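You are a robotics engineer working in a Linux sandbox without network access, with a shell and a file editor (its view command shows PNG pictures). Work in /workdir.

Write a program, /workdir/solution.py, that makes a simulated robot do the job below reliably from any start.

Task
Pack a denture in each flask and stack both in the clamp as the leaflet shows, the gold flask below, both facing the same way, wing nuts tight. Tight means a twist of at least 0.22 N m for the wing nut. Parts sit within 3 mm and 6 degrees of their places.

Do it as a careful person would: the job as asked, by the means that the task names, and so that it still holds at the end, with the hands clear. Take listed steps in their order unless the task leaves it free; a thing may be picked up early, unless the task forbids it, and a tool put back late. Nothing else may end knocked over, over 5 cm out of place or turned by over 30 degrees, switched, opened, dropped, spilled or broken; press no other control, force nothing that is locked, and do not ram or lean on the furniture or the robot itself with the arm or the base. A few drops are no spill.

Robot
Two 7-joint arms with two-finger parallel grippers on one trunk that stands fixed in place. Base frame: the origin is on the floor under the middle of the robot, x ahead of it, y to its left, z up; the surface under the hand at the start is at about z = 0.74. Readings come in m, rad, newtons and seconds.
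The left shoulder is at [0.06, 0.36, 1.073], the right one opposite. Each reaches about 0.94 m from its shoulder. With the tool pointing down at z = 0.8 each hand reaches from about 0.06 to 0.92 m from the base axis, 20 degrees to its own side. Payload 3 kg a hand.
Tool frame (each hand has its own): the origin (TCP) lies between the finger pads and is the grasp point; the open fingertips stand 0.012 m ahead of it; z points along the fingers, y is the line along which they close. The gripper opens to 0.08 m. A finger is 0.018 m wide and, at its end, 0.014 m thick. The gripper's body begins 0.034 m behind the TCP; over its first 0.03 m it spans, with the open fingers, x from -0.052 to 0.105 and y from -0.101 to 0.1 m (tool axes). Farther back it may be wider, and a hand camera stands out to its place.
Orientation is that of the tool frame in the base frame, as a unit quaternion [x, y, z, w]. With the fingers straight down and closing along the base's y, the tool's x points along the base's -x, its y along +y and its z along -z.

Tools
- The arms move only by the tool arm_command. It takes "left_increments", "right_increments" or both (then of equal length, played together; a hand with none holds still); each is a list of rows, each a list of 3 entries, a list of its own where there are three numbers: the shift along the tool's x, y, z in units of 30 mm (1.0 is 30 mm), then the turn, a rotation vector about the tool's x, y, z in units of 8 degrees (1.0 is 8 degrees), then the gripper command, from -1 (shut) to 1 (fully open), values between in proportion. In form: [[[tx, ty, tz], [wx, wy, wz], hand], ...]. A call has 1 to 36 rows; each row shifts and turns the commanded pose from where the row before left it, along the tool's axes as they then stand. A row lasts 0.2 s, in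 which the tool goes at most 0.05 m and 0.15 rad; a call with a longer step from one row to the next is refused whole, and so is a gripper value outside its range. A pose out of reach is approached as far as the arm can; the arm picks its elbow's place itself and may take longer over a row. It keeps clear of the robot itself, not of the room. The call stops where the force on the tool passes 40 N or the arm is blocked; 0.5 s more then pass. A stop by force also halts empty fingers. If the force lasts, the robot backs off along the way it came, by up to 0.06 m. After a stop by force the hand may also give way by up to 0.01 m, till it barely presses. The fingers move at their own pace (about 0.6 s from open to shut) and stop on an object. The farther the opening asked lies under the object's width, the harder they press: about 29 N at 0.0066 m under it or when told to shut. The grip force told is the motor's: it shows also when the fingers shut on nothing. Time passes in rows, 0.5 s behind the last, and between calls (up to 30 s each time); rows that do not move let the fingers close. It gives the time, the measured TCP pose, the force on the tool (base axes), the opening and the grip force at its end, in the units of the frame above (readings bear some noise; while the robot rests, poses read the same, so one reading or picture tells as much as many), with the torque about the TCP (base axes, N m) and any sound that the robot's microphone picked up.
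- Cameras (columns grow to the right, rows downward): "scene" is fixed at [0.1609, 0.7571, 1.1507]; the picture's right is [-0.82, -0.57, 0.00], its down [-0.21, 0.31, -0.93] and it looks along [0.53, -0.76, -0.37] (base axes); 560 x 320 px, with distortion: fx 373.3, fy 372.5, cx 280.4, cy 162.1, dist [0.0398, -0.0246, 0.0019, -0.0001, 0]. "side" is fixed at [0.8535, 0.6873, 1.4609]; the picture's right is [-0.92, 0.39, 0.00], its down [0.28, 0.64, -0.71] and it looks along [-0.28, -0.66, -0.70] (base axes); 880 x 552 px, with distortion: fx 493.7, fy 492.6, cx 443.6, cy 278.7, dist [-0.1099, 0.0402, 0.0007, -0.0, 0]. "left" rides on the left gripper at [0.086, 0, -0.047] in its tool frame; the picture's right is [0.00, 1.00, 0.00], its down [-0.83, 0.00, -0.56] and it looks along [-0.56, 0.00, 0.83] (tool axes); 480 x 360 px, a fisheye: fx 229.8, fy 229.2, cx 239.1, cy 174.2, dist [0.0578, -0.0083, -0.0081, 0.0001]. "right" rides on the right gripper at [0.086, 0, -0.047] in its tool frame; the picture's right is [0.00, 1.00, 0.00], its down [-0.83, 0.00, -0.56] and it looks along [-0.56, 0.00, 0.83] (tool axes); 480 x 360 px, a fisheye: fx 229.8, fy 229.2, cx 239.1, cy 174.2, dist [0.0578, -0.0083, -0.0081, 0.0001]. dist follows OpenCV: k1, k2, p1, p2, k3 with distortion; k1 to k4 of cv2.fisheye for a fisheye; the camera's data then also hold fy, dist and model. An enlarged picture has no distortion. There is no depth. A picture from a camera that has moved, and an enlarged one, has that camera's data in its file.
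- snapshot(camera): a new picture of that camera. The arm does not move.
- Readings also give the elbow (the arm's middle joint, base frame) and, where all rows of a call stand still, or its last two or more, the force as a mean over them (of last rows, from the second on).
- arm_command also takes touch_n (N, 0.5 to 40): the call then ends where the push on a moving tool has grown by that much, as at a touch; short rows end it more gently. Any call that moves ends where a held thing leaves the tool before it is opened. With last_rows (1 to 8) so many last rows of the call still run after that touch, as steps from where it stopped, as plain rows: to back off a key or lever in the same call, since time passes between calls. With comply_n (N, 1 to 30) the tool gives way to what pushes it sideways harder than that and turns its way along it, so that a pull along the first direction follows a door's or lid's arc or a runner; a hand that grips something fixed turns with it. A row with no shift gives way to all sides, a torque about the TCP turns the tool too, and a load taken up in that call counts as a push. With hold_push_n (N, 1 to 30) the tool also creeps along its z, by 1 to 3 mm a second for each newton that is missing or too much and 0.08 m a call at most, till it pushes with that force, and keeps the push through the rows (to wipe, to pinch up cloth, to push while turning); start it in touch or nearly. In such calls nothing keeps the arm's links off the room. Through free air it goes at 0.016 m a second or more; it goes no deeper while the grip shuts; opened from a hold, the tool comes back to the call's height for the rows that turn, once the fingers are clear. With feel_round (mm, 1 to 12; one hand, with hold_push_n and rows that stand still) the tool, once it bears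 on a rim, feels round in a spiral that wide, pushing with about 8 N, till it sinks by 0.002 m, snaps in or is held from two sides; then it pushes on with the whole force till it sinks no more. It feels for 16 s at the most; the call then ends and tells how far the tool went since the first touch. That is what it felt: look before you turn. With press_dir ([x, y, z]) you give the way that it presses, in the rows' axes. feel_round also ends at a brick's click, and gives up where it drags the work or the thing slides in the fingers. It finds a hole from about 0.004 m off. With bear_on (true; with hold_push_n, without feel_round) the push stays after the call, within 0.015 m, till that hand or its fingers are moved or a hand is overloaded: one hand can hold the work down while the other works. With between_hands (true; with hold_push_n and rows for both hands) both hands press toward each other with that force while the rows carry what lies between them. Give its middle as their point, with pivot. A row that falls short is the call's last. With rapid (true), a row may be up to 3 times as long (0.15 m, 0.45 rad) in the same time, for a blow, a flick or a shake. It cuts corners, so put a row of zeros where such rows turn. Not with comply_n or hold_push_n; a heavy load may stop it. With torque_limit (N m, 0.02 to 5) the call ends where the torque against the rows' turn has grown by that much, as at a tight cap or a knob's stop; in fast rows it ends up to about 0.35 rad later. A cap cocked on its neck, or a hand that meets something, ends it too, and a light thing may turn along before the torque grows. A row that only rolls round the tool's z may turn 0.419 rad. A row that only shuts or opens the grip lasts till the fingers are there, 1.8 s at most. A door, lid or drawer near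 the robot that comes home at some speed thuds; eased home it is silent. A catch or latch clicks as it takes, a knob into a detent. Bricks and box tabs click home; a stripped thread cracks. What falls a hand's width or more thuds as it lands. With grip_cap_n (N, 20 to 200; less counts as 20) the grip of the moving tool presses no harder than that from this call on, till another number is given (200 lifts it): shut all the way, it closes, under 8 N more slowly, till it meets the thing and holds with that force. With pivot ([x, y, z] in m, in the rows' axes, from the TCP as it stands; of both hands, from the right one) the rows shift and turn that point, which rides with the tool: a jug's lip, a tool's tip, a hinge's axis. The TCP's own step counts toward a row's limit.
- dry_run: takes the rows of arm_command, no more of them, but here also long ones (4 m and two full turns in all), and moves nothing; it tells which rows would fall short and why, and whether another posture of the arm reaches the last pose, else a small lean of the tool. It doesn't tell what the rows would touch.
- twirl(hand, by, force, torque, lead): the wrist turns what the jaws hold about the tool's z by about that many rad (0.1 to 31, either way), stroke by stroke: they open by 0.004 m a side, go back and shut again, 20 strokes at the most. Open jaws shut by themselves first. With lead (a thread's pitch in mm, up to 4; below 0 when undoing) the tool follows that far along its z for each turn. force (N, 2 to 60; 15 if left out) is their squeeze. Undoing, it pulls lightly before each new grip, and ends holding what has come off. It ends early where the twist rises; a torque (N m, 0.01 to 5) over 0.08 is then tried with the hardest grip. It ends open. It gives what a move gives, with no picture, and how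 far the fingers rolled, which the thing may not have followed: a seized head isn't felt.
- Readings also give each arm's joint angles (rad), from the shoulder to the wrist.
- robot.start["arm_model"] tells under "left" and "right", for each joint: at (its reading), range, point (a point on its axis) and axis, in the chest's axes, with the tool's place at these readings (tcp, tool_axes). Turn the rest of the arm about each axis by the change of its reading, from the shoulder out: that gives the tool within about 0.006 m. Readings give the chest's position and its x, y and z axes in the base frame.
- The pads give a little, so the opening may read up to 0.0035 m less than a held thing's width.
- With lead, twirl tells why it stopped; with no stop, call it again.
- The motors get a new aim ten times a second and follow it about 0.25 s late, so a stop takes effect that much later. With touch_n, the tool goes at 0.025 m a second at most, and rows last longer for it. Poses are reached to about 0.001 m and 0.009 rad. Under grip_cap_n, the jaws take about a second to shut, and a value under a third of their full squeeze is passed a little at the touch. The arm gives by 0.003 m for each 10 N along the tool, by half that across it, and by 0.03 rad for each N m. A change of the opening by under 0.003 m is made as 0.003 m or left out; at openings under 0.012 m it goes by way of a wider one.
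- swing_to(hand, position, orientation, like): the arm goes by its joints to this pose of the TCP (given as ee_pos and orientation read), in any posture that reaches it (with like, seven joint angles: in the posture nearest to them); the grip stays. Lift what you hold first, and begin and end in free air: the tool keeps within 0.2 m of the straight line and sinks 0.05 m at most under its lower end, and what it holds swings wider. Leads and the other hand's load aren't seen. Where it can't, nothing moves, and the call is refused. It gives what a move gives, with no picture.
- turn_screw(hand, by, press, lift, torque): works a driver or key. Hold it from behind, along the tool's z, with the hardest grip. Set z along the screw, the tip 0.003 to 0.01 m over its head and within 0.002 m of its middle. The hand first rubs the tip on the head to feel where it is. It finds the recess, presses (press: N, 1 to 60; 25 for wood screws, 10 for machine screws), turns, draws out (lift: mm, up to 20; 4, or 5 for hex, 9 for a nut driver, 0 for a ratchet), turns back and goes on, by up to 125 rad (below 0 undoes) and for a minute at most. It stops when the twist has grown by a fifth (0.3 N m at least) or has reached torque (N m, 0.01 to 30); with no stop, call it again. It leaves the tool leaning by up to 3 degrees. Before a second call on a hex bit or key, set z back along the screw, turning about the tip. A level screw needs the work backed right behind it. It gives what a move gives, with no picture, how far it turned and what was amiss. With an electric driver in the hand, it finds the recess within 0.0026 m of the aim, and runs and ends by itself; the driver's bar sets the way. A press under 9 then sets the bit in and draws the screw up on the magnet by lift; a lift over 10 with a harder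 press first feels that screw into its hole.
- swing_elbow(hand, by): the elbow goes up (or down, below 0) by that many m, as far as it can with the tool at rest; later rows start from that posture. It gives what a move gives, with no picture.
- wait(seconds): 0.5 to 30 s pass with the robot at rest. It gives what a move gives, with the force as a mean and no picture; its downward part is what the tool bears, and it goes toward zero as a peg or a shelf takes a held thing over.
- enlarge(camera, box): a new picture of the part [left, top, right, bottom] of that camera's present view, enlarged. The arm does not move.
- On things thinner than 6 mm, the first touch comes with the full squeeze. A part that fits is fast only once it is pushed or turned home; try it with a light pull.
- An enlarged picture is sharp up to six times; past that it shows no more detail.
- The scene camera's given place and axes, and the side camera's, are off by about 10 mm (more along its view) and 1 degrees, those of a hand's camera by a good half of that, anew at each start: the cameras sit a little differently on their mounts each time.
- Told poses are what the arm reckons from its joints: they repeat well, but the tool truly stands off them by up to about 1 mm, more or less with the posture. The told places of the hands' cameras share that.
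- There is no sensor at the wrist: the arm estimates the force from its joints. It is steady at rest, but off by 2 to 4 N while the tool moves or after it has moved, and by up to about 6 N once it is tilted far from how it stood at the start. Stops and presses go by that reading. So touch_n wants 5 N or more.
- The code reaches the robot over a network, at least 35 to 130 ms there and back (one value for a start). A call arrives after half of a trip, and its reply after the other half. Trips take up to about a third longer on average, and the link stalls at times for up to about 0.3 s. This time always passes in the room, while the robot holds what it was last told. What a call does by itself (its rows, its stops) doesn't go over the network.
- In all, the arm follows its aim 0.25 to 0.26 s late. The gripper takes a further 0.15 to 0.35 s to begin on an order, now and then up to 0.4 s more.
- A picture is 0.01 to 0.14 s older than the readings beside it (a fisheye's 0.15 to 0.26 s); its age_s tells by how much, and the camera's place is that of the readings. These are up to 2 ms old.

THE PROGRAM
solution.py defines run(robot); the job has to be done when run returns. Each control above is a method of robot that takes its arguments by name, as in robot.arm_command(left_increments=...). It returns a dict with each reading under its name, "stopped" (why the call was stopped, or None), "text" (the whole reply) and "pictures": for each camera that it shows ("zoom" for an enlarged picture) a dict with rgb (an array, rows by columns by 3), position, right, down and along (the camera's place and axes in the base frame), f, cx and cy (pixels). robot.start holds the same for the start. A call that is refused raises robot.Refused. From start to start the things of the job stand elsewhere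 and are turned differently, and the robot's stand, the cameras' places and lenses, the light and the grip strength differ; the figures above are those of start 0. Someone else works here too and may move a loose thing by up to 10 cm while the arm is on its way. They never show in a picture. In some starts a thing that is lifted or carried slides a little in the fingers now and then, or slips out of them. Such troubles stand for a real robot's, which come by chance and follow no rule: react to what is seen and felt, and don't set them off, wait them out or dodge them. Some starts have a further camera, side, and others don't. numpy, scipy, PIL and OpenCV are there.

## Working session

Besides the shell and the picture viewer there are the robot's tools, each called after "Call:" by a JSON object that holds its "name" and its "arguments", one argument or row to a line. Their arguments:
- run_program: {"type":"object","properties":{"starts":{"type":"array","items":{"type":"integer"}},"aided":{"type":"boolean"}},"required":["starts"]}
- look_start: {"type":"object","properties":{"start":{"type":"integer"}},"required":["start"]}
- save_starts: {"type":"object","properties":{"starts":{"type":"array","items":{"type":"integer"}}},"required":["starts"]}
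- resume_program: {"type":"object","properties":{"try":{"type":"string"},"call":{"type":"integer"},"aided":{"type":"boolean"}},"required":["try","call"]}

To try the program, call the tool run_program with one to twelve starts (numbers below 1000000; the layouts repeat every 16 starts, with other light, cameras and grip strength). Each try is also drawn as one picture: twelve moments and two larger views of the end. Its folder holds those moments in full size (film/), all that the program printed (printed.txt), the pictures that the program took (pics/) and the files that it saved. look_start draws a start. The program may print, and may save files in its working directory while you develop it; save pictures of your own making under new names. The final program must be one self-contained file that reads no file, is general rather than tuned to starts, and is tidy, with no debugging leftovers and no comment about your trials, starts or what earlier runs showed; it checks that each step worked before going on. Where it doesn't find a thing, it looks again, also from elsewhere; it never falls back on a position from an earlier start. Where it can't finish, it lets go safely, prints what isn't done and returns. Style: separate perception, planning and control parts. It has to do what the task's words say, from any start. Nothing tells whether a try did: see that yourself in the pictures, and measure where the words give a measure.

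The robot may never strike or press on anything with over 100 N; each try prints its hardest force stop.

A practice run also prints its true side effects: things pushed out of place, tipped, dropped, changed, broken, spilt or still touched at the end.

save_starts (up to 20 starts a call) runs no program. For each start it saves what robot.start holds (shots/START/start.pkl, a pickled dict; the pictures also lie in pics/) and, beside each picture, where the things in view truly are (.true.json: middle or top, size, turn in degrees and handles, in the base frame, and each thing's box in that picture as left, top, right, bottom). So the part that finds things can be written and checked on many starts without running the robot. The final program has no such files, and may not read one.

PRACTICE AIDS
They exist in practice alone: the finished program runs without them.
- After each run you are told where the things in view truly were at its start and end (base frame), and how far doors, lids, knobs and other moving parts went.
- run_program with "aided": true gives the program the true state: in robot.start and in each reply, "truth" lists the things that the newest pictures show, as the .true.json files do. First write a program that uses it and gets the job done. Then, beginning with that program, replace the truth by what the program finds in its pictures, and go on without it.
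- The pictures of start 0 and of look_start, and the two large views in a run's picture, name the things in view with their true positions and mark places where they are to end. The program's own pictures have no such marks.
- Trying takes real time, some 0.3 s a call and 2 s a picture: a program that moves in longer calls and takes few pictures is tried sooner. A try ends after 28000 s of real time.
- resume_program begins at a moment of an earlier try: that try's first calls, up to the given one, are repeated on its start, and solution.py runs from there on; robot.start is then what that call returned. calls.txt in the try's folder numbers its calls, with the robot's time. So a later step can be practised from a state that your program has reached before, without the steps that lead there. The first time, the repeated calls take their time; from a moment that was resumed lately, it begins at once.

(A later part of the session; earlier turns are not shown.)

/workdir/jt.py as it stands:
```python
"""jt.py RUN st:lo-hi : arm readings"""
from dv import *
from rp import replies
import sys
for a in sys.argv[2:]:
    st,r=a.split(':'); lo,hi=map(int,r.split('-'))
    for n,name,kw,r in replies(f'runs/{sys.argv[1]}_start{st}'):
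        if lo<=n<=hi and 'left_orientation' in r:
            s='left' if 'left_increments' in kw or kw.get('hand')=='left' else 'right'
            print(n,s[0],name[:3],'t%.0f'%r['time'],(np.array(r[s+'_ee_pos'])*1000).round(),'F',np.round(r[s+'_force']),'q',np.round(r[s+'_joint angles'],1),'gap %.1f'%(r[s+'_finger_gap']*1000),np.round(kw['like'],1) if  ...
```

View /workdir/tmp/m.png

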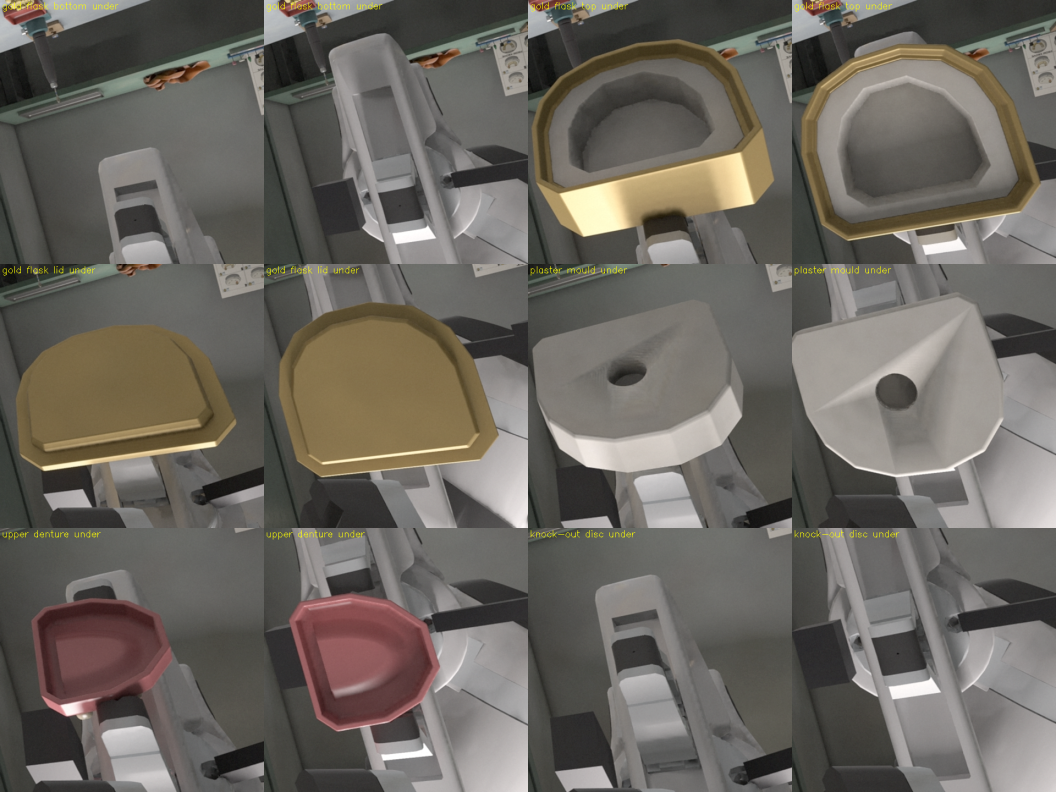

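```bash
cd /workdir
python - <<'E'
import re,glob,numpy as np
out=[]
for f in sorted(glob.glob('runs/02[567]_start*/log.txt')):
    cur=None
    for l in open(f):
        m=re.match(r'  pick (.*?) \[.*lean (\d+).*-> \[(.*)\|(.*)\]',l)
        if m: cur=dict(f=f[5:-8].replace('_start',':'),k=m[1].split()[-1],lean=m[2],p=np.array((m[3]+' '+m[4]).split(),float),c={},end=''); out.append(cur)
        m=re.match(r'  #(\d+) => check_lo .*\[(.*)\|(.*)\]',l)
        if m and cur and not cur['end']: cur['c'][int(m[1])]=np.array((m[2]+' '+m[3]).split(),float)
        m=re.match(r'  #(\d+) MISHAP (.*)',l)
        if m and cur and not cur['end']: cur['end']=m[1]+' '+m[2][-26:]
        if ('look_bac' in l or 'inspect' in l) and cur and not cur['end']: cur['end']='ok'
n=0
for c in out:
    D=[(k,v-c['p']) for k,v in c['c'].items()]
    D=[(k,np.linalg.norm(d[:3]),np.linalg.norm((d[3:]+180)%360-180)) for k,d in D]
    if any(a>2.5 or b>3 and c['k'] not in('disc','spring','washer') for _,a,b in D) or 'fingers' in c['end']: print(c['f'],c['k'],c['lean'],' '.join('#%d %.0fmm/%.0f°'%d for d in D),'|',c['end'])
print(len(out))
E
python jt.py 027 15:365-368; sed -n 1,88p src/10_mesh.py | grep -A22 -E "^def loft|^class Mesh" | head -70
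```

```text
025:0 bottom 0 #108 3mm/3° #109 3mm/3° #112 10mm/3° #119 10mm/3° | ok
025:0 top 10 #238 1mm/2° #239 1mm/2° | 239 be made out in the fingers
025:0 lid 0 #370 1mm/0° | 372 slipped out of the fingers
025:0 bottom 10 #420 3mm/4° #424 3mm/4° #431 3mm/4° | ok
025:0 bar 45 #608 1mm/0° #617 3mm/2° | ok
025:0 spring 0 #643 3mm/1° #651 3mm/1° | ok
025:0 washer 10 #706 1mm/1° | 707 slipped out of the fingers
025:0 nut 0 #817 1mm/0° #825 3mm/0° | ok
025:0 nut 0 #853 1mm/4° #861 2mm/4° | ok
025:1 denture 0 #285 1mm/1° #288 1mm/3° #289 3mm/1° #296 3mm/1° | ok
025:1 top 0 #320 2mm/2° | 321 slipped out of the fingers
025:10 bottom 10 #111 2mm/3° #115 3mm/3° #122 3mm/3° | ok
025:10 bottom 0 #301 2mm/3° #304 2mm/3° #311 3mm/3° #312 3mm/3° | ok
025:11 bottom 0 #109 3mm/3° #112 3mm/3° #119 3mm/3° | ok
025:11 mould 0 #178 1mm/0° #181 3mm/0° #188 3mm/0° | ok
025:11 lid 0 #463 1mm/0° | 465 slipped out of the fingers
025:11 spring 35 #659 0mm/0° | 661 slipped out of the fingers
025:11 nut 10 #873 3mm/0° | ok
025:2 bottom 0 #108 2mm/4° #111 2mm/4° #118 2mm/4° #119 2mm/4° | ok
025:2 denture 0 #207 1mm/1° #210 3mm/2° #217 3mm/2° | ok
025:2 lid 0 #270 0mm/0° | 271 slipped out of the fingers
025:2 lid 0 #288 1mm/0° #291 1mm/0° #298 4mm/1° | ok
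025:2 bottom 0 #323 3mm/4° #326 3mm/4° #327 3mm/4° #334 3mm/4° #335 3mm/4° | ok
025:2 washer 15 #361 1mm/1° | 362 slipped out of the fingers
025:2 mould 0 #486 1mm/0° | 488 slipped out of the fingers
025:3 mould 0 #446 1mm/1° #449 1mm/1° | 456 slipped out of the fingers
025:3 bar 20 #628 1mm/0° #638 3mm/8° | ok
025:3 washer 10 #763 1mm/1° | 764 slipped out of the fingers
025:3 nut 0 #818 1mm/1° #826 5mm/1° | ok
025:4 bottom 0 #108 2mm/3° #111 3mm/3° #118 3mm/3° | ok
025:4 bottom 0 #294 3mm/3° #297 8mm/3° #304 8mm/3° | ok
025:4 top 10 #453 0mm/0° #457 4mm/3° #464 4mm/3° | ok
025:4 spring 0  | 586 slipped out of the fingers
025:4 nut 0 #760 2mm/1° #768 3mm/1° | ok
025:5 disc 0  | 137 slipped out of the fingers
025:5 disc 35 #239 1mm/0° #242 1mm/0° #249 3mm/1° #250 6mm/4° | ok
025:6 bottom 0 #108 2mm/3° #111 2mm/3° #118 2mm/3° | ok
025:6 denture 0 #207 2mm/1° #210 2mm/2° #217 3mm/1° #218 5mm/21° | 223 se is now the measured one
025:6 lid 0  | 507 slipped out of the fingers
025:7 bottom 0 #108 2mm/3° #111 2mm/3° #118 2mm/3° | ok
025:7 bottom 0 #305 3mm/3° #308 3mm/3° #315 3mm/3° | ok
025:7 bar 45 #502 4mm/2° #512 6mm/2° | ok
025:8 denture 5 #206 1mm/5° #209 1mm/5° | 211  sits badly in the fingers
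025:8 top 0 #268 2mm/2° #272 7mm/5° #279 8mm/5° | ok
025:8 lid 0 #299 1mm/0° #302 4mm/0° #309 4mm/0° | ok
025:8 bottom 0 #331 2mm/2° #334 3mm/2° #341 2mm/2° #342 2mm/2° | ok
025:8 nut 8 #384 3mm/10° #385 4mm/14° | ok
025:8 disc 0 #410 0mm/2° | 412 slipped out of the fingers
025:9 bottom 10 #302 3mm/4° #306 3mm/4° #313 3mm/4° | ok
025:9 spring 22 #573 3mm/0° #582 3mm/0° | ok
026:1 denture 0 #206 1mm/0° #209 4mm/2° #216 5mm/1° | ok
026:12 bottom 0 #109 3mm/3° #112 3mm/3° #119 3mm/3° | ok
026:14 bottom 0 #108 2mm/3° #111 2mm/3° #118 2mm/3° | ok
026:14 bottom 0 #299 2mm/3° #302 2mm/3° #309 3mm/3° | ok
026:15 bottom 0 #108 2mm/3° #111 3mm/3° #118 3mm/3° | ok
026:15 disc 5 #140 0mm/0° #143 4mm/3° #150 4mm/2° | ok
026:15 mould 0 #170 1mm/1° | 171 slipped out of the fingers
026:15 bottom 0 #314 3mm/3° #317 3mm/3° #324 3mm/3° | ok
026:15 lid 0 #488 1mm/0° #491 3mm/0° #498 3mm/0° | ok
026:2 bottom 0 #108 3mm/4° #111 3mm/4° #118 3mm/4° #119 3mm/4° | ok
026:2 washer 2 #145 0mm/1° | 146 slipped out of the fingers
026:2 denture 0 #299 2mm/1° #302 2mm/1° #309 3mm/1° | ok
026:2 bottom 0 #395 2mm/4° #398 2mm/4° #399 2mm/4° #406 2mm/4° #407 2mm/4° | ok
026:2 bar 0 #600 2mm/0° #610 4mm/0° | ok
026:29 bottom 0 #108 7mm/3° #112 7mm/3° #119 7mm/3° | ok
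026:31 bottom 0 #108 3mm/3° #111 3mm/3° #118 3mm/3° | ok
026:7 bottom 0 #108 2mm/3° #111 2mm/3° #118 2mm/3° | ok
026:7 bottom 0 #297 2mm/3° #300 2mm/3° #307 2mm/3° | ok
026:8 bottom 0 #108 1mm/3° #111 6mm/3° #118 7mm/3° | ok
026:8 nut 1 #142 1mm/7° | ok
026:8 bottom 0 #350 1mm/3° #353 4mm/3° #360 4mm/3° #361 4mm/3° | ok
027:1 bottom 0 #108 2mm/3° #111 2mm/3° #118 3mm/3° | ok
027:1 mould 0 #174 1mm/0° | 177 slipped out of the fingers
027:1 mould 0  | 377 slipped out of the fingers
027:12 bottom 0 #329 2mm/3° #330 2mm/3° #333 2mm/3° #340 2mm/3° | ok
027:12 bar 50 #519 4mm/4° #531 4mm/3° #532 45mm/14° | 532 be made out in the fingers
027:13 bottom 0 #327 2mm/2° #330 1mm/2° #337 2mm/3° | ok
027:13 spring 35 #606 3mm/1° | ok
027:13 washer 10 #824 3mm/0° | ok
027:14 bottom 0 #108 2mm/3° #111 2mm/3° #118 2mm/3° | ok
027:14 bottom 0 #315 2mm/3° #318 2mm/3° #325 2mm/3° | ok
027:15 bottom 0 #192 2mm/3° #195 2mm/3° #202 3mm/3° | ok
027:15 disc 5  | 221 slipped out of the fingers
027:15 disc 5 #237 1mm/0° #240 3mm/0° #247 3mm/0° | ok
027:15 mould 0 #267 1mm/1° #270 3mm/0° #277 3mm/0° | ok
027:15 denture 0 #297 1mm/0° #300 2mm/1° #307 3mm/1° | ok
027:15 bottom 0 #416 2mm/3° #419 6mm/3° #426 7mm/4° | ok
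027:15 disc 0 #450 0mm/2° | 451 slipped out of the fingers
027:15 bar 50 #636 9mm/6° #645 8mm/8° #646 31mm/13° | 646 be made out in the fingers
027:2 bottom 0 #108 3mm/4° #111 3mm/4° #118 3mm/4° #119 3mm/4° | ok
027:2 bottom 0 #325 3mm/4° #328 3mm/4° #329 3mm/4° #336 3mm/4° #337 3mm/4° | ok
027:6 bottom 0 #108 2mm/3° #111 2mm/3° #118 2mm/4° | ok
027:6 disc 0 #141 0mm/2° #144 3mm/4° #151 2mm/5° | ok
027:6 mould 0 #174 1mm/0° #177 1mm/0° #184 1mm/0° | 187 slipped out of the fingers
027:6 top 10  | 233 slipped out of the fingers
027:6 bottom 0 #313 2mm/2° #316 2mm/2° #323 3mm/2° #324 3mm/2° | ok
027:6 nut 0 #722 1mm/1° #730 2mm/3° | ok
027:7 bottom 0 #108 2mm/3° #111 2mm/3° #118 2mm/3° | ok
027:7 bottom 0 #310 2mm/3° #313 2mm/3° #320 2mm/3° | ok
608
365 l arm t500 [760. 311. 800.] F [ 0.  0. 10.] q [ 0.1  0.8  0.   1.5 -0.   0.8 -1.6] gap 24.5  
367 l arm t501 [763. 313. 797.] F [-2.  0. 25.] q [ 0.1  0.8  0.   1.5 -0.1  0.7 -1.6] gap 24.5  
368 l arm t503 [762. 321. 985.] F [-1. -1.  2.] q [ 0.   0.6  0.   1.5 -0.   1.1 -1.6] gap 79.7  
def loft(outline, profile, caps=(True, True)):
    """The faces swept by an outline along a profile of (inset, height) pairs."""
    return skin([np.c_[inset(outline, amount), np.full(len(outline), z)] for amount, z in profile], caps)


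class Mesh:
    """A faceted body: triangles that hide things, and edges that show in pictures. Screens only hide."""

    def __init__(self, faces, screens=()):
        faces = [np.asarray(face) * MM for face in faces]
        self.triangles = np.array([face[[0, i, i + 1]] for face in faces for i in range(1, len(face) - 1)]
                                  + list(screens))
        edges = {}
        for face in faces:
            following = np.roll(face, -1, 0)
            normal = unit(np.cross(face, following).sum(0))
            for ends in zip(face, following):
                key = frozenset(tuple(np.round(end, 7)) for end in ends)
                edges.setdefault(key, [ends]).append(normal)
        self.ends = np.array([edge[0] for edge in edges.values()])
        self.normals = np.array([(edge[1], edge[-1]) for edge in edges.values()])
        self.bend = np.array([np.arccos(np.clip(edge[1] @ edge[2], -1, 1)) if len(edge) > 2 else np.pi / 2
                              for edge in edges.values()])
        corners = self.ends.reshape(-1, 3)
        self.corners = np.unique(np.round(corners, 5), axis=0)
        self.middle = (corners.min(0) + corners.max(0)) / 2
        self.radius = np.linalg.norm(corners - self.middle, axis=1).max()
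```

```bash
cd /workdir; ls; wc -l src/*; cat mk.py; cat ed.py
```

```text
ba.py
build.sh
calall.py
ctx.py
dev
ds.py
dsv.py
dv.py
e4.py
e5.py
e6.py
e7.py
e8.py
e9.py
ed.py
fit2.py
fitfinger.py
fitparts.py
fitsmall.py
gauge.py
jt.py
lg.sh
lib.py
lib025.py
mk.py
mont.py
ms.sh
opt.py
pics
post.py
pv.py
rp.py
runs
shots
slips.py
solution.py
src
start0
t1.py
t10.py
t11.py
t2.py
t3.py
t4.py
t5.py
t6.py
t7.py
t8.py
t9.py
tmp
    98 src/00_head.py
    88 src/10_mesh.py
   114 src/15_shapes.py
   264 src/20_vision.py
    22 src/22_camera.py
   223 src/24_survey.py
    31 src/26_stereo.py
    96 src/28_scene.py
   474 src/30_plan.py
   231 src/40_arm.py
   461 src/50_job.py
  2102 total
"""mk.py [stop=K] [state=runs/X/state_..pkl] [extra=dev/foo.py]: dev build of solution.py"""
import sys,glob,base64,zlib
a=dict(x.split('=') for x in sys.argv[1:])
lib=''.join(open(f).read() for f in sorted(glob.glob('/workdir/src/*.py'))); open('/workdir/lib.py','w').write(lib)
s=lib+open('/workdir/dev/wrap.py').read(); st=None; call=0
if 'state' in a:
    f=sorted(glob.glob(a['state']))[0]; st=base64.b64encode(zlib.compress(open(f,'rb').read())); call=int(f[:-4].split('_')[-1]); print(f,'call',call)
s+=f"_STOP={a.get('stop',99)}\n_CALL={call}\n_STATE={st}\n"+(open(a['extra']).read() if 'extra' in a else '')
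open('/workdir/solution.py','w').write(s); compile(s,'s','exec')
def sub(f,a,b,n=1):
    f='/workdir/src/'+f; s=open(f).read(); assert s.count(a)>=1,(f,a[:60]); assert n==0 or s.count(a)==n,(f,a[:60],s.count(a)); open(f,'w').write(s.replace(a,b))
def span(f,a,b,new):
    f='/workdir/src/'+f; s=open(f).read(); i=s.index(a); j=s.index(b,i+1) if b else len(s); open(f,'w').write(s[:i]+new+s[j:])
```

```bash
cd /workdir; cat src/50_job.py | head -520
```

```text
class Worker:
    """Finds, takes and sets down parts with both arms."""

    LEEWAY = 42 * MM                # how far the peg board may end from its place

    def __init__(self, robot):
        self.robot = robot
        self.arms = {side: Arm(robot, side) for side in SIDES}
        self.scene = Scene()
        self.surveys = 0
        self.handled = None         # the thing that was reached for last
        self.hauled = np.zeros(3)   # how far the peg board has been slid

    def call_arm(self, side):
        """An arm with the bench to itself."""
        for other in self.arms.values():
            if other.side != side:
                other.park()
        return self.arms[side]

    def survey(self):
        offset = 0.015 * (self.surveys % 3)
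        self.surveys += 1
        self.scene.read_survey([triple for side in SIDES for triple in self.call_arm(side).survey(offset)])

    def unblocked(self, pictures, thing, absent=None):
        return [picture.variant(self.scene.blockers(thing, absent)) for picture in pictures]

    def check_load(self, arm):
        arm.check_load(self.scene.blockers(arm.load.thing))

    def track(self, thing, pictures, span, floor=0.45):
        """Update a thing's pose from pictures. A level thing keeps its height."""
        pictures = self.unblocked(pictures, thing)
        level = tilt_of(thing.pose) < 4 * DEG
        yaws = (0, -6, 6) if span > 8 * MM and thing.kind.period else (0,)
        fit = locate(thing.kind.mesh, pictures, [thing.pose @ turn(z=yaw * DEG) for yaw in yaws],
                     (span, span, 2 * MM * (len(pictures) > 1)), FLAT_DOUBT if level else FREE_DOUBT, 2, (0, 0, 0))
        fit = plainest([polish(thing.kind.mesh, pictures, pose) for pose in (fit.pose, thing.pose)])
        if fit.score < floor:
            raise Mishap(f"the {thing.kind.name} isn't where it was")
        thing.pose = levelled(fit.pose, thing.pose[2, 3]) if level else fit.pose

    def view(self, point, radius):
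        """Enlarged pictures of a place from two sides."""
        arm = self.call_arm("left" if point[1] > 0 else "right")
        arm.opening = 0.08
        x, y, _ = point - shoulder_of(arm.side)
        pictures = []
        for aside in (-0.05, 0.05):
            arm.travel(shift(*shoulder_of(arm.side)[:2], 1.01) @ turn(z=np.arctan2(y, x))
                       @ shift(np.clip(np.hypot(x, y) + 0.02, 0.34, 0.74), aside) @ DOWN)
            pictures.append(arm.look(point[None], radius))
        return pictures

    def inspect(self, thing, span=8 * MM):
        """Whether a close look confirms a part near its place; it also settles how the part lies."""
        pictures = self.view(thing.middle, thing.kind.mesh.radius + span + 12 * MM)
        fit = fit_anyhow(thing.kind, self.unblocked(pictures, thing), thing.middle, (span, span, min(span, 20 * MM)))
        fit = polish(thing.kind.mesh, self.unblocked(pictures, thing), fit.pose)
        found = replace(thing, pose=grounded(fit.pose))
        beneath = [shows_through(found, other, self.unblocked(pictures, other, thing))
                   for other in self.scene.things if other is not thing and other.overlap(found) > 0.3]
        floor = max([0.72 if self.scene.floats(found) else 0.45 if thing.kind.small else 0.5] + [score + 0.05 for score in beneath])
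        if fit.score < floor or colour_share(thing.kind, thing.colour, fit.pose, pictures) < 0.25:
            return False
        thing.pose, thing.score = found.pose, fit.score
        return True

    def grasp(self, thing, pinch):
        """Shut the fingers on a thing, looking at it on the way down."""
        arm, self.handled = self.call_arm(pinch.side), thing
        on_thing = inverse(thing.pose) @ pinch.tool
        arm.opening = pinch.opening
        thing.failures += (pinch.tool,)
        arm.travel(raised(pinch.tool, 0.1), pinch.tool)
        self.track(thing, [arm.look_at(thing, 15 * MM)], 12 * MM)
        arm.creep(nudged(thing.pose @ on_thing, 0.03 * pinch.way_up))
        self.track(thing, [arm.look_at(thing)], 4 * MM)
        goal = thing.pose @ on_thing
        arm.settle(nudged(goal, 0.022 * pinch.way_up), 0.8 * MM)
        arm.move(goal, step=0.004, touch_n=9)
        if distance(arm.tool, goal) > 2.5 * MM:
            raise Mishap(f"something is in the way of the {thing.kind.name}")
        arm.open_to(0)
        if not -4.5 < arm.gap / MM - pinch.grip.width < 5:
            raise Mishap(f"the fingers missed the {thing.kind.name}")
        arm.load, thing.failures = Load(thing, pinch.grip, inverse(arm.tool) @ goal @ pinch.held), ()
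        return arm

    def pick(self, thing, pinch):
        """Take a thing and lift it clear of its neighbours."""
        arm = self.grasp(thing, pinch)
        arm.move(nudged(arm.tool, 0.02 * pinch.way_up), step=0.005)
        arm.move(raised(arm.tool, 0.04), step=0.015)
        self.check_load(arm)
        return arm

    def lower(self, arm, target, force):
        """Lower the load onto its target. Returns how far above it the load came to rest."""
        arm.move(raised(arm.tool, target[2, 3] - arm.load.thing.pose[2, 3] - 2.5 * MM), step=0.0025, touch_n=force)
        return arm.load.thing.pose[2, 3] - target[2, 3]

    def insert(self, arm, seat):
        """Lower the load into its seat, feeling round for the way in where it catches."""
        for _ in range(3):
            if self.lower(arm, seat, 12) < 2.8 * MM:
                return
            arm.send([np.eye(4)] * 2, hold_push_n=8, feel_round=3)
            arm.move(raised(arm.tool, 2 * MM))
        raise Mishap(f"the {arm.load.thing.kind.name} won't go home")

    def let_go(self, arm):
        arm.open_to(release_opening(arm.load.grip))
        arm.move(raised(arm.tool, 0.03), step=0.01)

    def put_down(self, arm):
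        """Stand the load on a bare place of the table, as nearly upright as can be."""
        thing, grip, held = arm.load.thing, arm.load.grip, arm.load.pose
        _, place = resting_places(arm.side, thing.kind, grip, held, self.scene.obstacles(thing)).best(arm.side, grip, held)
        if place is None:
            raise Mishap(f"no room for the {thing.kind.name}")
        arm.travel(raised(place @ inverse(held), 0.06), place @ inverse(held))
        self.lower(arm, place, 8)
        self.let_go(arm)
        thing.pose = place

    def haul(self, thing, detour):
        """Slide the peg board if that makes a thing much easier to take. Returns whether it did."""
        board = next((part for part in self.scene.loose if part.kind is BOARD and distance(part.pose, thing.pose) < 0.11), None)
        places = np.c_[circle(self.LEEWAY)[::3], np.zeros(8)]
        moves = [move for move in places - self.hauled if np.linalg.norm(move) > 0.02]
        plan = board and thing.kind.small and plan_haul(thing, board, self.scene, moves, detour.cost - 5 if detour else np.inf)
        if not plan:
            return False
        riders = self.scene.riders(board, 0.5)
        arm = self.grasp(board, plan[0])
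        before = arm.tool
        try:
            arm.move(nudged(before, plan[1]), step=0.003, touch_n=15)
        finally:
            move = (arm.tool - before)[:3, 3] * (1, 1, 0)
            self.hauled += move
            for rider in riders:
                rider.pose = nudged(rider.pose, move)
            arm.open_to(plan[0].opening)
        return True

    def sweep(self, thing, detour):
        """Push a thing that can't be taken toward the open with shut fingers. Returns whether it did."""
        plan = (thing.failures or not detour) and plan_sweep(thing, self.scene.obstacles(thing))
        if not plan:
            return False
        side, start, end = plan
        arm, self.handled = self.call_arm(side), thing
        arm.opening = 0
        arm.travel(raised(start, 0.1), start)
        planned = thing.middle
        thing.failures += (start,)
        arm.creep(raised(start, 0.035))
        self.track(thing, [arm.look_at(thing)], 6 * MM)
        start, end = (nudged(tool, (thing.middle - planned) * (1, 1, 0)) for tool in (start, end))
        arm.creep(raised(start, 0.025), start)
        arm.move(end, step=0.003, touch_n=9)
        thing.pose, thing.failures = nudged(thing.pose, 0.9 * (arm.tool - start)[:3, 3]), ()
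        return True

    def set_aside(self, thing):
        """Bring a thing to a bare place, to take it again from there."""
        pinch = plan_detour(thing, self.scene.obstacles(thing))
        for loosen in (self.haul, self.sweep, self.sweep):
            if hemmed_in(thing, pinch) and loosen(thing, pinch):
                if not self.inspect(thing, 30 * MM):
                    raise Mishap(f"the {thing.kind.name} isn't where it was pushed")
                pinch = plan_detour(thing, self.scene.obstacles(thing))
        if pinch is None:
            raise Mishap(f"no way to take the {thing.kind.name}")
        self.put_down(self.pick(thing, pinch))
        if not self.inspect(thing, 20 * MM):
            raise Mishap(f"the {thing.kind.name} isn't where it was put")

    def empty_hands(self):
        for arm in self.arms.values():
            if arm.load:
                arm.move(raised(arm.tool, 0.03 * (arm.tool[2, 3] < POST_TOP + 0.03)), step=0.005)
                with suppress(Mishap):
                    self.check_load(arm)
                self.put_down(arm)
            elif arm.opening == 0:
                arm.open_to(arm.gap + 8 * MM)


# =============================================================================
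# The job
# =============================================================================

class Job(Worker):
    ATTEMPTS = 8

    def __init__(self, robot):
        super().__init__(robot)
        self.steps = leaflet_steps()
        self.done = False

    def post(self, index):
        return Thing(POST, "silver", self.scene.clamp.pose @ shift((2 * index - 1) * POST_X * MM, 0, POST_HEIGHT * MM))

    def support_of(self, step):
        return self.scene.stack[-step.support] if step.support else self.scene.clamp

    def seat_of(self, step, posts=None):
        seat = raised(self.support_of(step).pose, step.rise * MM)
        if step.posts:
            tips = np.array([post.pose[:3, 3] for post in posts or map(self.post, step.posts)])
            x, y, _ = tips[-1] - tips[0]
            seat = shift(*tips.mean(0)[:2], seat[2, 3]) @ turn(z=np.arctan2(y, x))
        return seat

    def targets(self, thing, seat):
        """The first flask may face either way."""
        return twins(thing.kind if self.scene.stack else CLAMP, seat)

    def find(self, step):
        """A loose part for this step, from among its own flask's parts; unless plain to see, it is looked at closely."""
        scene = self.scene
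        if scene.clamp is None:
            raise Mishap("no clamp in sight")
        colour = next((later.colour for later in self.steps[len(scene.stack):] if later.kind is LID), None)
        mates = [thing for thing in scene.loose if thing.kind in (TOP, LID) and thing.colour == colour]
        nearest = sorted(scene.loose, key=lambda thing: sum(distance(thing.pose, mate.pose) for mate in mates))
        fitting = [thing for thing in nearest + scene.doubtful if thing.kind is step.kind and thing.colour == step.colour]
        for thing in sorted(fitting, key=lambda thing: len(thing.failures) // 3):
            if thing in scene.loose and not thing.kind.small and thing.score > 0.75:
                return thing
            (scene.loose if thing in scene.loose else scene.doubtful).remove(thing)
            if self.inspect(thing, (8 if thing.kind.small else 16) * MM) and not scene.accounts_for(thing):
                scene.loose.append(thing)
                return thing
        raise Mishap(f"no {step.kind.name} in sight")

    def fetch(self, step):
        """Take a part so that it can go to its seat. Returns the arm, and the turn of the seat that suits it."""
        thing, seat = self.find(step), self.seat_of(step)
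        for rider in self.scene.riders(thing):
            if self.inspect(rider) and rider in self.scene.riders(thing):
                self.set_aside(rider)
        for detours in range(4):
            obstacles = self.scene.obstacles(thing)
            places = Places(self.targets(thing, seat), obstacles)
            pinch = tilt_of(thing.pose) < 8 * DEG and plan_pinch(thing, obstacles, places.cost, thing.kind is NUT)
            detour = pinch and pinch.cost > 12 and not detours and plan_detour(thing, obstacles)
            if pinch and not (detour and (detour.cost + 8 < pinch.cost or hemmed_in(thing, detour))):
                return self.pick(thing, pinch), inverse(seat) @ places.best(pinch.side, pinch.grip, pinch.held)[1]
            self.set_aside(thing)
        raise Mishap(f"no way to bring the {thing.kind.name} to its seat")

    def choose_release(self, arm, seat):
        """The pose in which to let the load go for its seat, given how it sits in the fingers."""
        thing = arm.load.thing
        poses = [(pose, cost + 3 * np.linalg.norm(turn_between(thing.pose, pose))) for pose, cost in self.targets(thing, seat)]
        _, target = Places(poses, self.scene.obstacles(thing), 0).best(arm.side, arm.load.grip, arm.load.pose)
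        if target is None:
            raise Mishap(f"the {thing.kind.name} sits badly in the fingers")
        return target

    def aim_at_stack(self, arm, step, twist):
        """Hold a flask's part just over its seat, and return the pose in which to let it go."""
        support = self.support_of(step)

        def hover(height):
            return raised(self.seat_of(step) @ twist @ inverse(arm.load.pose), height)

        arm.travel(at_least(hover(0), arm.clear_height(hover(0))), hover(0))
        self.check_load(arm)
        self.find_clamp(arm)
        pictures = [arm.look_at(support)]
        twist = inverse(self.seat_of(step)) @ self.choose_release(arm, self.seat_of(step))
        arm.move(at_least(hover(0), max(arm.tool[2, 3], arm.clear_height(hover(0)))))
        arm.creep(hover((step.entry + 55) * MM))
        self.track(support, pictures + [arm.look_at(support)], 5 * MM, 0.33)
        arm.creep(hover((step.entry + 10) * MM))
        self.check_load(arm)
        arm.creep(hover((step.entry + 5) * MM))
        arm.settle(hover((step.entry + 3) * MM))
        return self.seat_of(step) @ twist

    def find_clamp(self, arm):
        """Follow the clamp if it has shifted, unless the load hides it."""
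        clamp = self.scene.clamp
        before = clamp.pose
        pictures = [arm.look(apply(before, CLAMP.mesh.corners * (1, 1, 0.1)), 10 * MM)]
        if len(self.unblocked(pictures, clamp)[0].visible_edges(CLAMP.mesh, before)[0]) > 80:
            self.track(clamp, pictures, 10 * MM, 0.35)
        after, clamp.pose = clamp.pose, before
        if distance(before, after) > 3 * MM or abs(yaw_of(inverse(before) @ after)) > 1.5 * DEG:
            self.scene.move_clamp(after)

    def aim_at_posts(self, arm, step, twist):
        """Hold a part just over the tips of its posts, and return its seat as measured."""
        posts = [self.post(index) for index in step.posts]

        def hover(height, aside=0.0):
            seat = self.seat_of(step, posts) @ twist
            return raised(seat, posts[0].pose[2, 3] + height - seat[2, 3]) @ inverse(arm.load.pose) @ shift(y=aside)

        tips = np.vstack([post.pose[:3, 3] + grid_moves([7 * MM] * 3, 7 * MM) for post in posts])
        asides = (np.array([36, 52, 68]) + 0.7 * arm.load.grip.width) * MM
        first, second = (hover(0.025, max(way * asides, key=lambda aside: arm.sees(hover(0.025, aside), tips) - 4 * abs(aside)))
                         for way in (-1, 1))
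        arm.travel(first, hover(-0.02))
        pictures = [[arm.look_at(post) for post in posts]]
        arm.move(second)
        pictures.append([arm.look_at(post) for post in posts])
        for post, pair in zip(posts, zip(*pictures)):
            self.track(post, pair, 6 * MM, 0.3)
        arm.move(hover(0.01), step=0.025)
        self.check_load(arm)
        arm.settle(hover(0.003))
        return self.seat_of(step, posts) @ twist

    def book_if_seated(self, thing, step):
        """Count a part to the stack if it lies in its seat."""
        seat = nearest_twin(thing.kind if self.scene.stack else CLAMP, self.seat_of(step), thing.pose)
        if distance(thing.pose, seat) > (6 if step.posts else 4) * MM or np.linalg.norm(turn_between(thing.pose, seat)) > \
                (12 if thing.kind.small else 5) * DEG:
            return False
        thing.pose = levelled(thing.pose, seat[2, 3])
        self.scene.loose.remove(thing)
        self.scene.stack.append(thing)
        return True

    def look_back(self, arm, thing, seat):
        """See how a part lies that was let go on the stack."""
        thing.pose = seat
        pictures = [arm.look_at(thing)]
        arm.move(raised(arm.tool, 0.06))
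        pictures = self.unblocked(pictures + [arm.look_at(thing)], thing)
        fits = [locate(thing.kind.mesh, pictures, [seat], [4 * MM] * 3, doubt) for doubt in (FLAT_DOUBT, FREE_DOUBT)]
        fit = plainest([polish(thing.kind.mesh, pictures, fit.pose) for fit in fits], 0.08)
        if fit.score < 0.4:
            raise Mishap(f"the {thing.kind.name} doesn't show in its seat")
        thing.pose = fit.pose

    def fit_part(self, step):
        arm, twist = self.fetch(step)
        thing = arm.load.thing
        aim = self.aim_at_posts if step.posts else self.aim_at_stack
        target = aim(arm, step, twist)
        self.insert(arm, target)
        self.let_go(arm)
        self.look_back(arm, thing, target if step.posts else nearest_twin(CLAMP, self.seat_of(step), target))
        if not self.book_if_seated(thing, step):
            raise Mishap(f"the {thing.kind.name} isn't seated")

    def face_nut(self, arm, nut):
        """Bring the open fingers round a nut, and see how high it stands and where its wings point."""
        tool, _ = plan_stroke(arm.side, nut.pose)
        arm.opening = 0.048
        near = distance(arm.tool, tool) < 5 * MM
        if not near:
            arm.travel(raised(tool, 0.028), tool)
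        pictures = self.unblocked([arm.look_at(nut, 14 * MM)], nut)
        fit = locate(NUT.mesh, pictures, [nut.pose @ turn(z=yaw * DEG) for yaw in range(-90, 90, 10)],
                     (MM, MM, 4 * MM), [0.2 * MM, 0.2 * MM, 5 * MM, 0.3 * DEG, 0.3 * DEG, 10 * DEG], pivot=(0, 0, 0))
        if fit.score < 0.45:
            raise Mishap("the wing nut isn't on its post")
        nut.pose = shift(*nut.pose[:2, 3], fit.pose[2, 3]) @ turn(z=yaw_of(fit.pose))
        if not near:
            arm.move(raised(plan_stroke(arm.side, nut.pose)[0], 0.028))

    def stroke(self, arm, nut, pace, torque):
        """Turn a nut as far as the wrist goes in one call. Returns whether it resisted with the torque."""
        self.face_nut(arm, nut)
        tool, angle = plan_stroke(arm.side, nut.pose)
        arm.settle(tool, 0.6 * MM)
        arm.open_to(0)
        before = arm.tool
        count = min(round(angle / pace), 36)
        arm.send([turn(z=pace) @ shift(z=THREAD_LEAD * pace)] * count, torque_limit=torque)
        resisted = "torque" in (arm.reply["stopped"] or "")
        turned = wrap(yaw_of(inverse(before) @ arm.tool) - 2) + 2
        nut.pose = nut.pose @ turn(z=-turned) @ shift(z=-THREAD_LEAD * turned)
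        arm.open_to(0.048)
        return resisted

    def tighten(self):
        """Run both nuts down, then tighten them by turns so that the bar stays level."""
        arm = self.call_arm("left" if self.scene.clamp.middle[1] > 0 else "right")
        washers, nuts = self.scene.stack[-4:-2], self.scene.stack[-2:]
        for washer, nut in zip(washers, nuts):
            for _ in range(14):
                if nut.pose[2, 3] < washer.pose[2, 3] + WASHER.height + 2 * MM or self.stroke(arm, nut, 18 * DEG, 0.5):
                    break
        for pace, torque in ((5 * DEG, 0.4), (1.8 * DEG, 0.65)):
            if not any(all([self.stroke(arm, nut, pace, torque) for nut in nuts]) for _ in range(12)):
                raise Mishap("the wing nuts don't get tight")

    @property
    def step(self):
        return self.steps[len(self.scene.stack)] if len(self.scene.stack) < len(self.steps) else None

    def retrieve(self, thing):
        """Look for the part last handled where it would have come to rest. Returns whether it is there."""
        on_clamp = thing.overlap(self.scene.clamp) > 0.3 and thing.kind is self.step.kind
        for floor in [self.seat_of(self.step)[2, 3]] * on_clamp + [TABLE_Z]:
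            thing.pose = raised(thing.pose, floor + thing.kind.mesh.middle[2] + 15 * MM - thing.middle[2])
            if self.inspect(thing, 30 * MM):
                if on_clamp and not self.book_if_seated(thing, self.step):
                    self.set_aside(thing)
                return True
        return False

    def recover(self, thorough):
        self.empty_hands()
        if not (self.handled in self.scene.loose and self.retrieve(self.handled)) or thorough:
            self.survey()

    def advance(self):
        """Do the next thing that is due."""
        for side, arm in self.arms.items():
            if arm.mount is NOMINAL_MOUNT:
                self.call_arm(side).calibrate()
        if not self.surveys:
            self.survey()
        if self.step:
            self.fit_part(self.step)
        else:
            self.tighten()
            self.done = True

    def work(self):
        """Go through the leaflet; after a mishap, empty the hands, look again and retry."""
        troubles, shaken = Counter(), False
        while not self.done and troubles[len(self.scene.stack)] < self.ATTEMPTS:
            try:
                if shaken and self.surveys:
                    self.recover(thorough=troubles[len(self.scene.stack)] > 1)
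                shaken = False
                self.advance()
            except (Mishap, self.robot.Refused) as mishap:
                print(f"Trouble: {mishap}.")
                troubles[len(self.scene.stack)] += 1
                shaken = True

    def withdraw(self):
        for move in (self.empty_hands, *(arm.park for arm in self.arms.values())):
            with suppress(Mishap, self.robot.Refused):
                move()

    def report(self):
        if self.done:
            return "Both flasks are packed and clamped, and the wing nuts are tight."
        missing = [f"fit the {step.colour} {step.kind.name}" for step in self.steps[len(self.scene.stack):]]
        return f"Not done: {', '.join(missing + ['tighten the wing nuts'])}."


def run(robot):
    job = Job(robot)
    job.work()
    job.withdraw()
    print(job.report())
```

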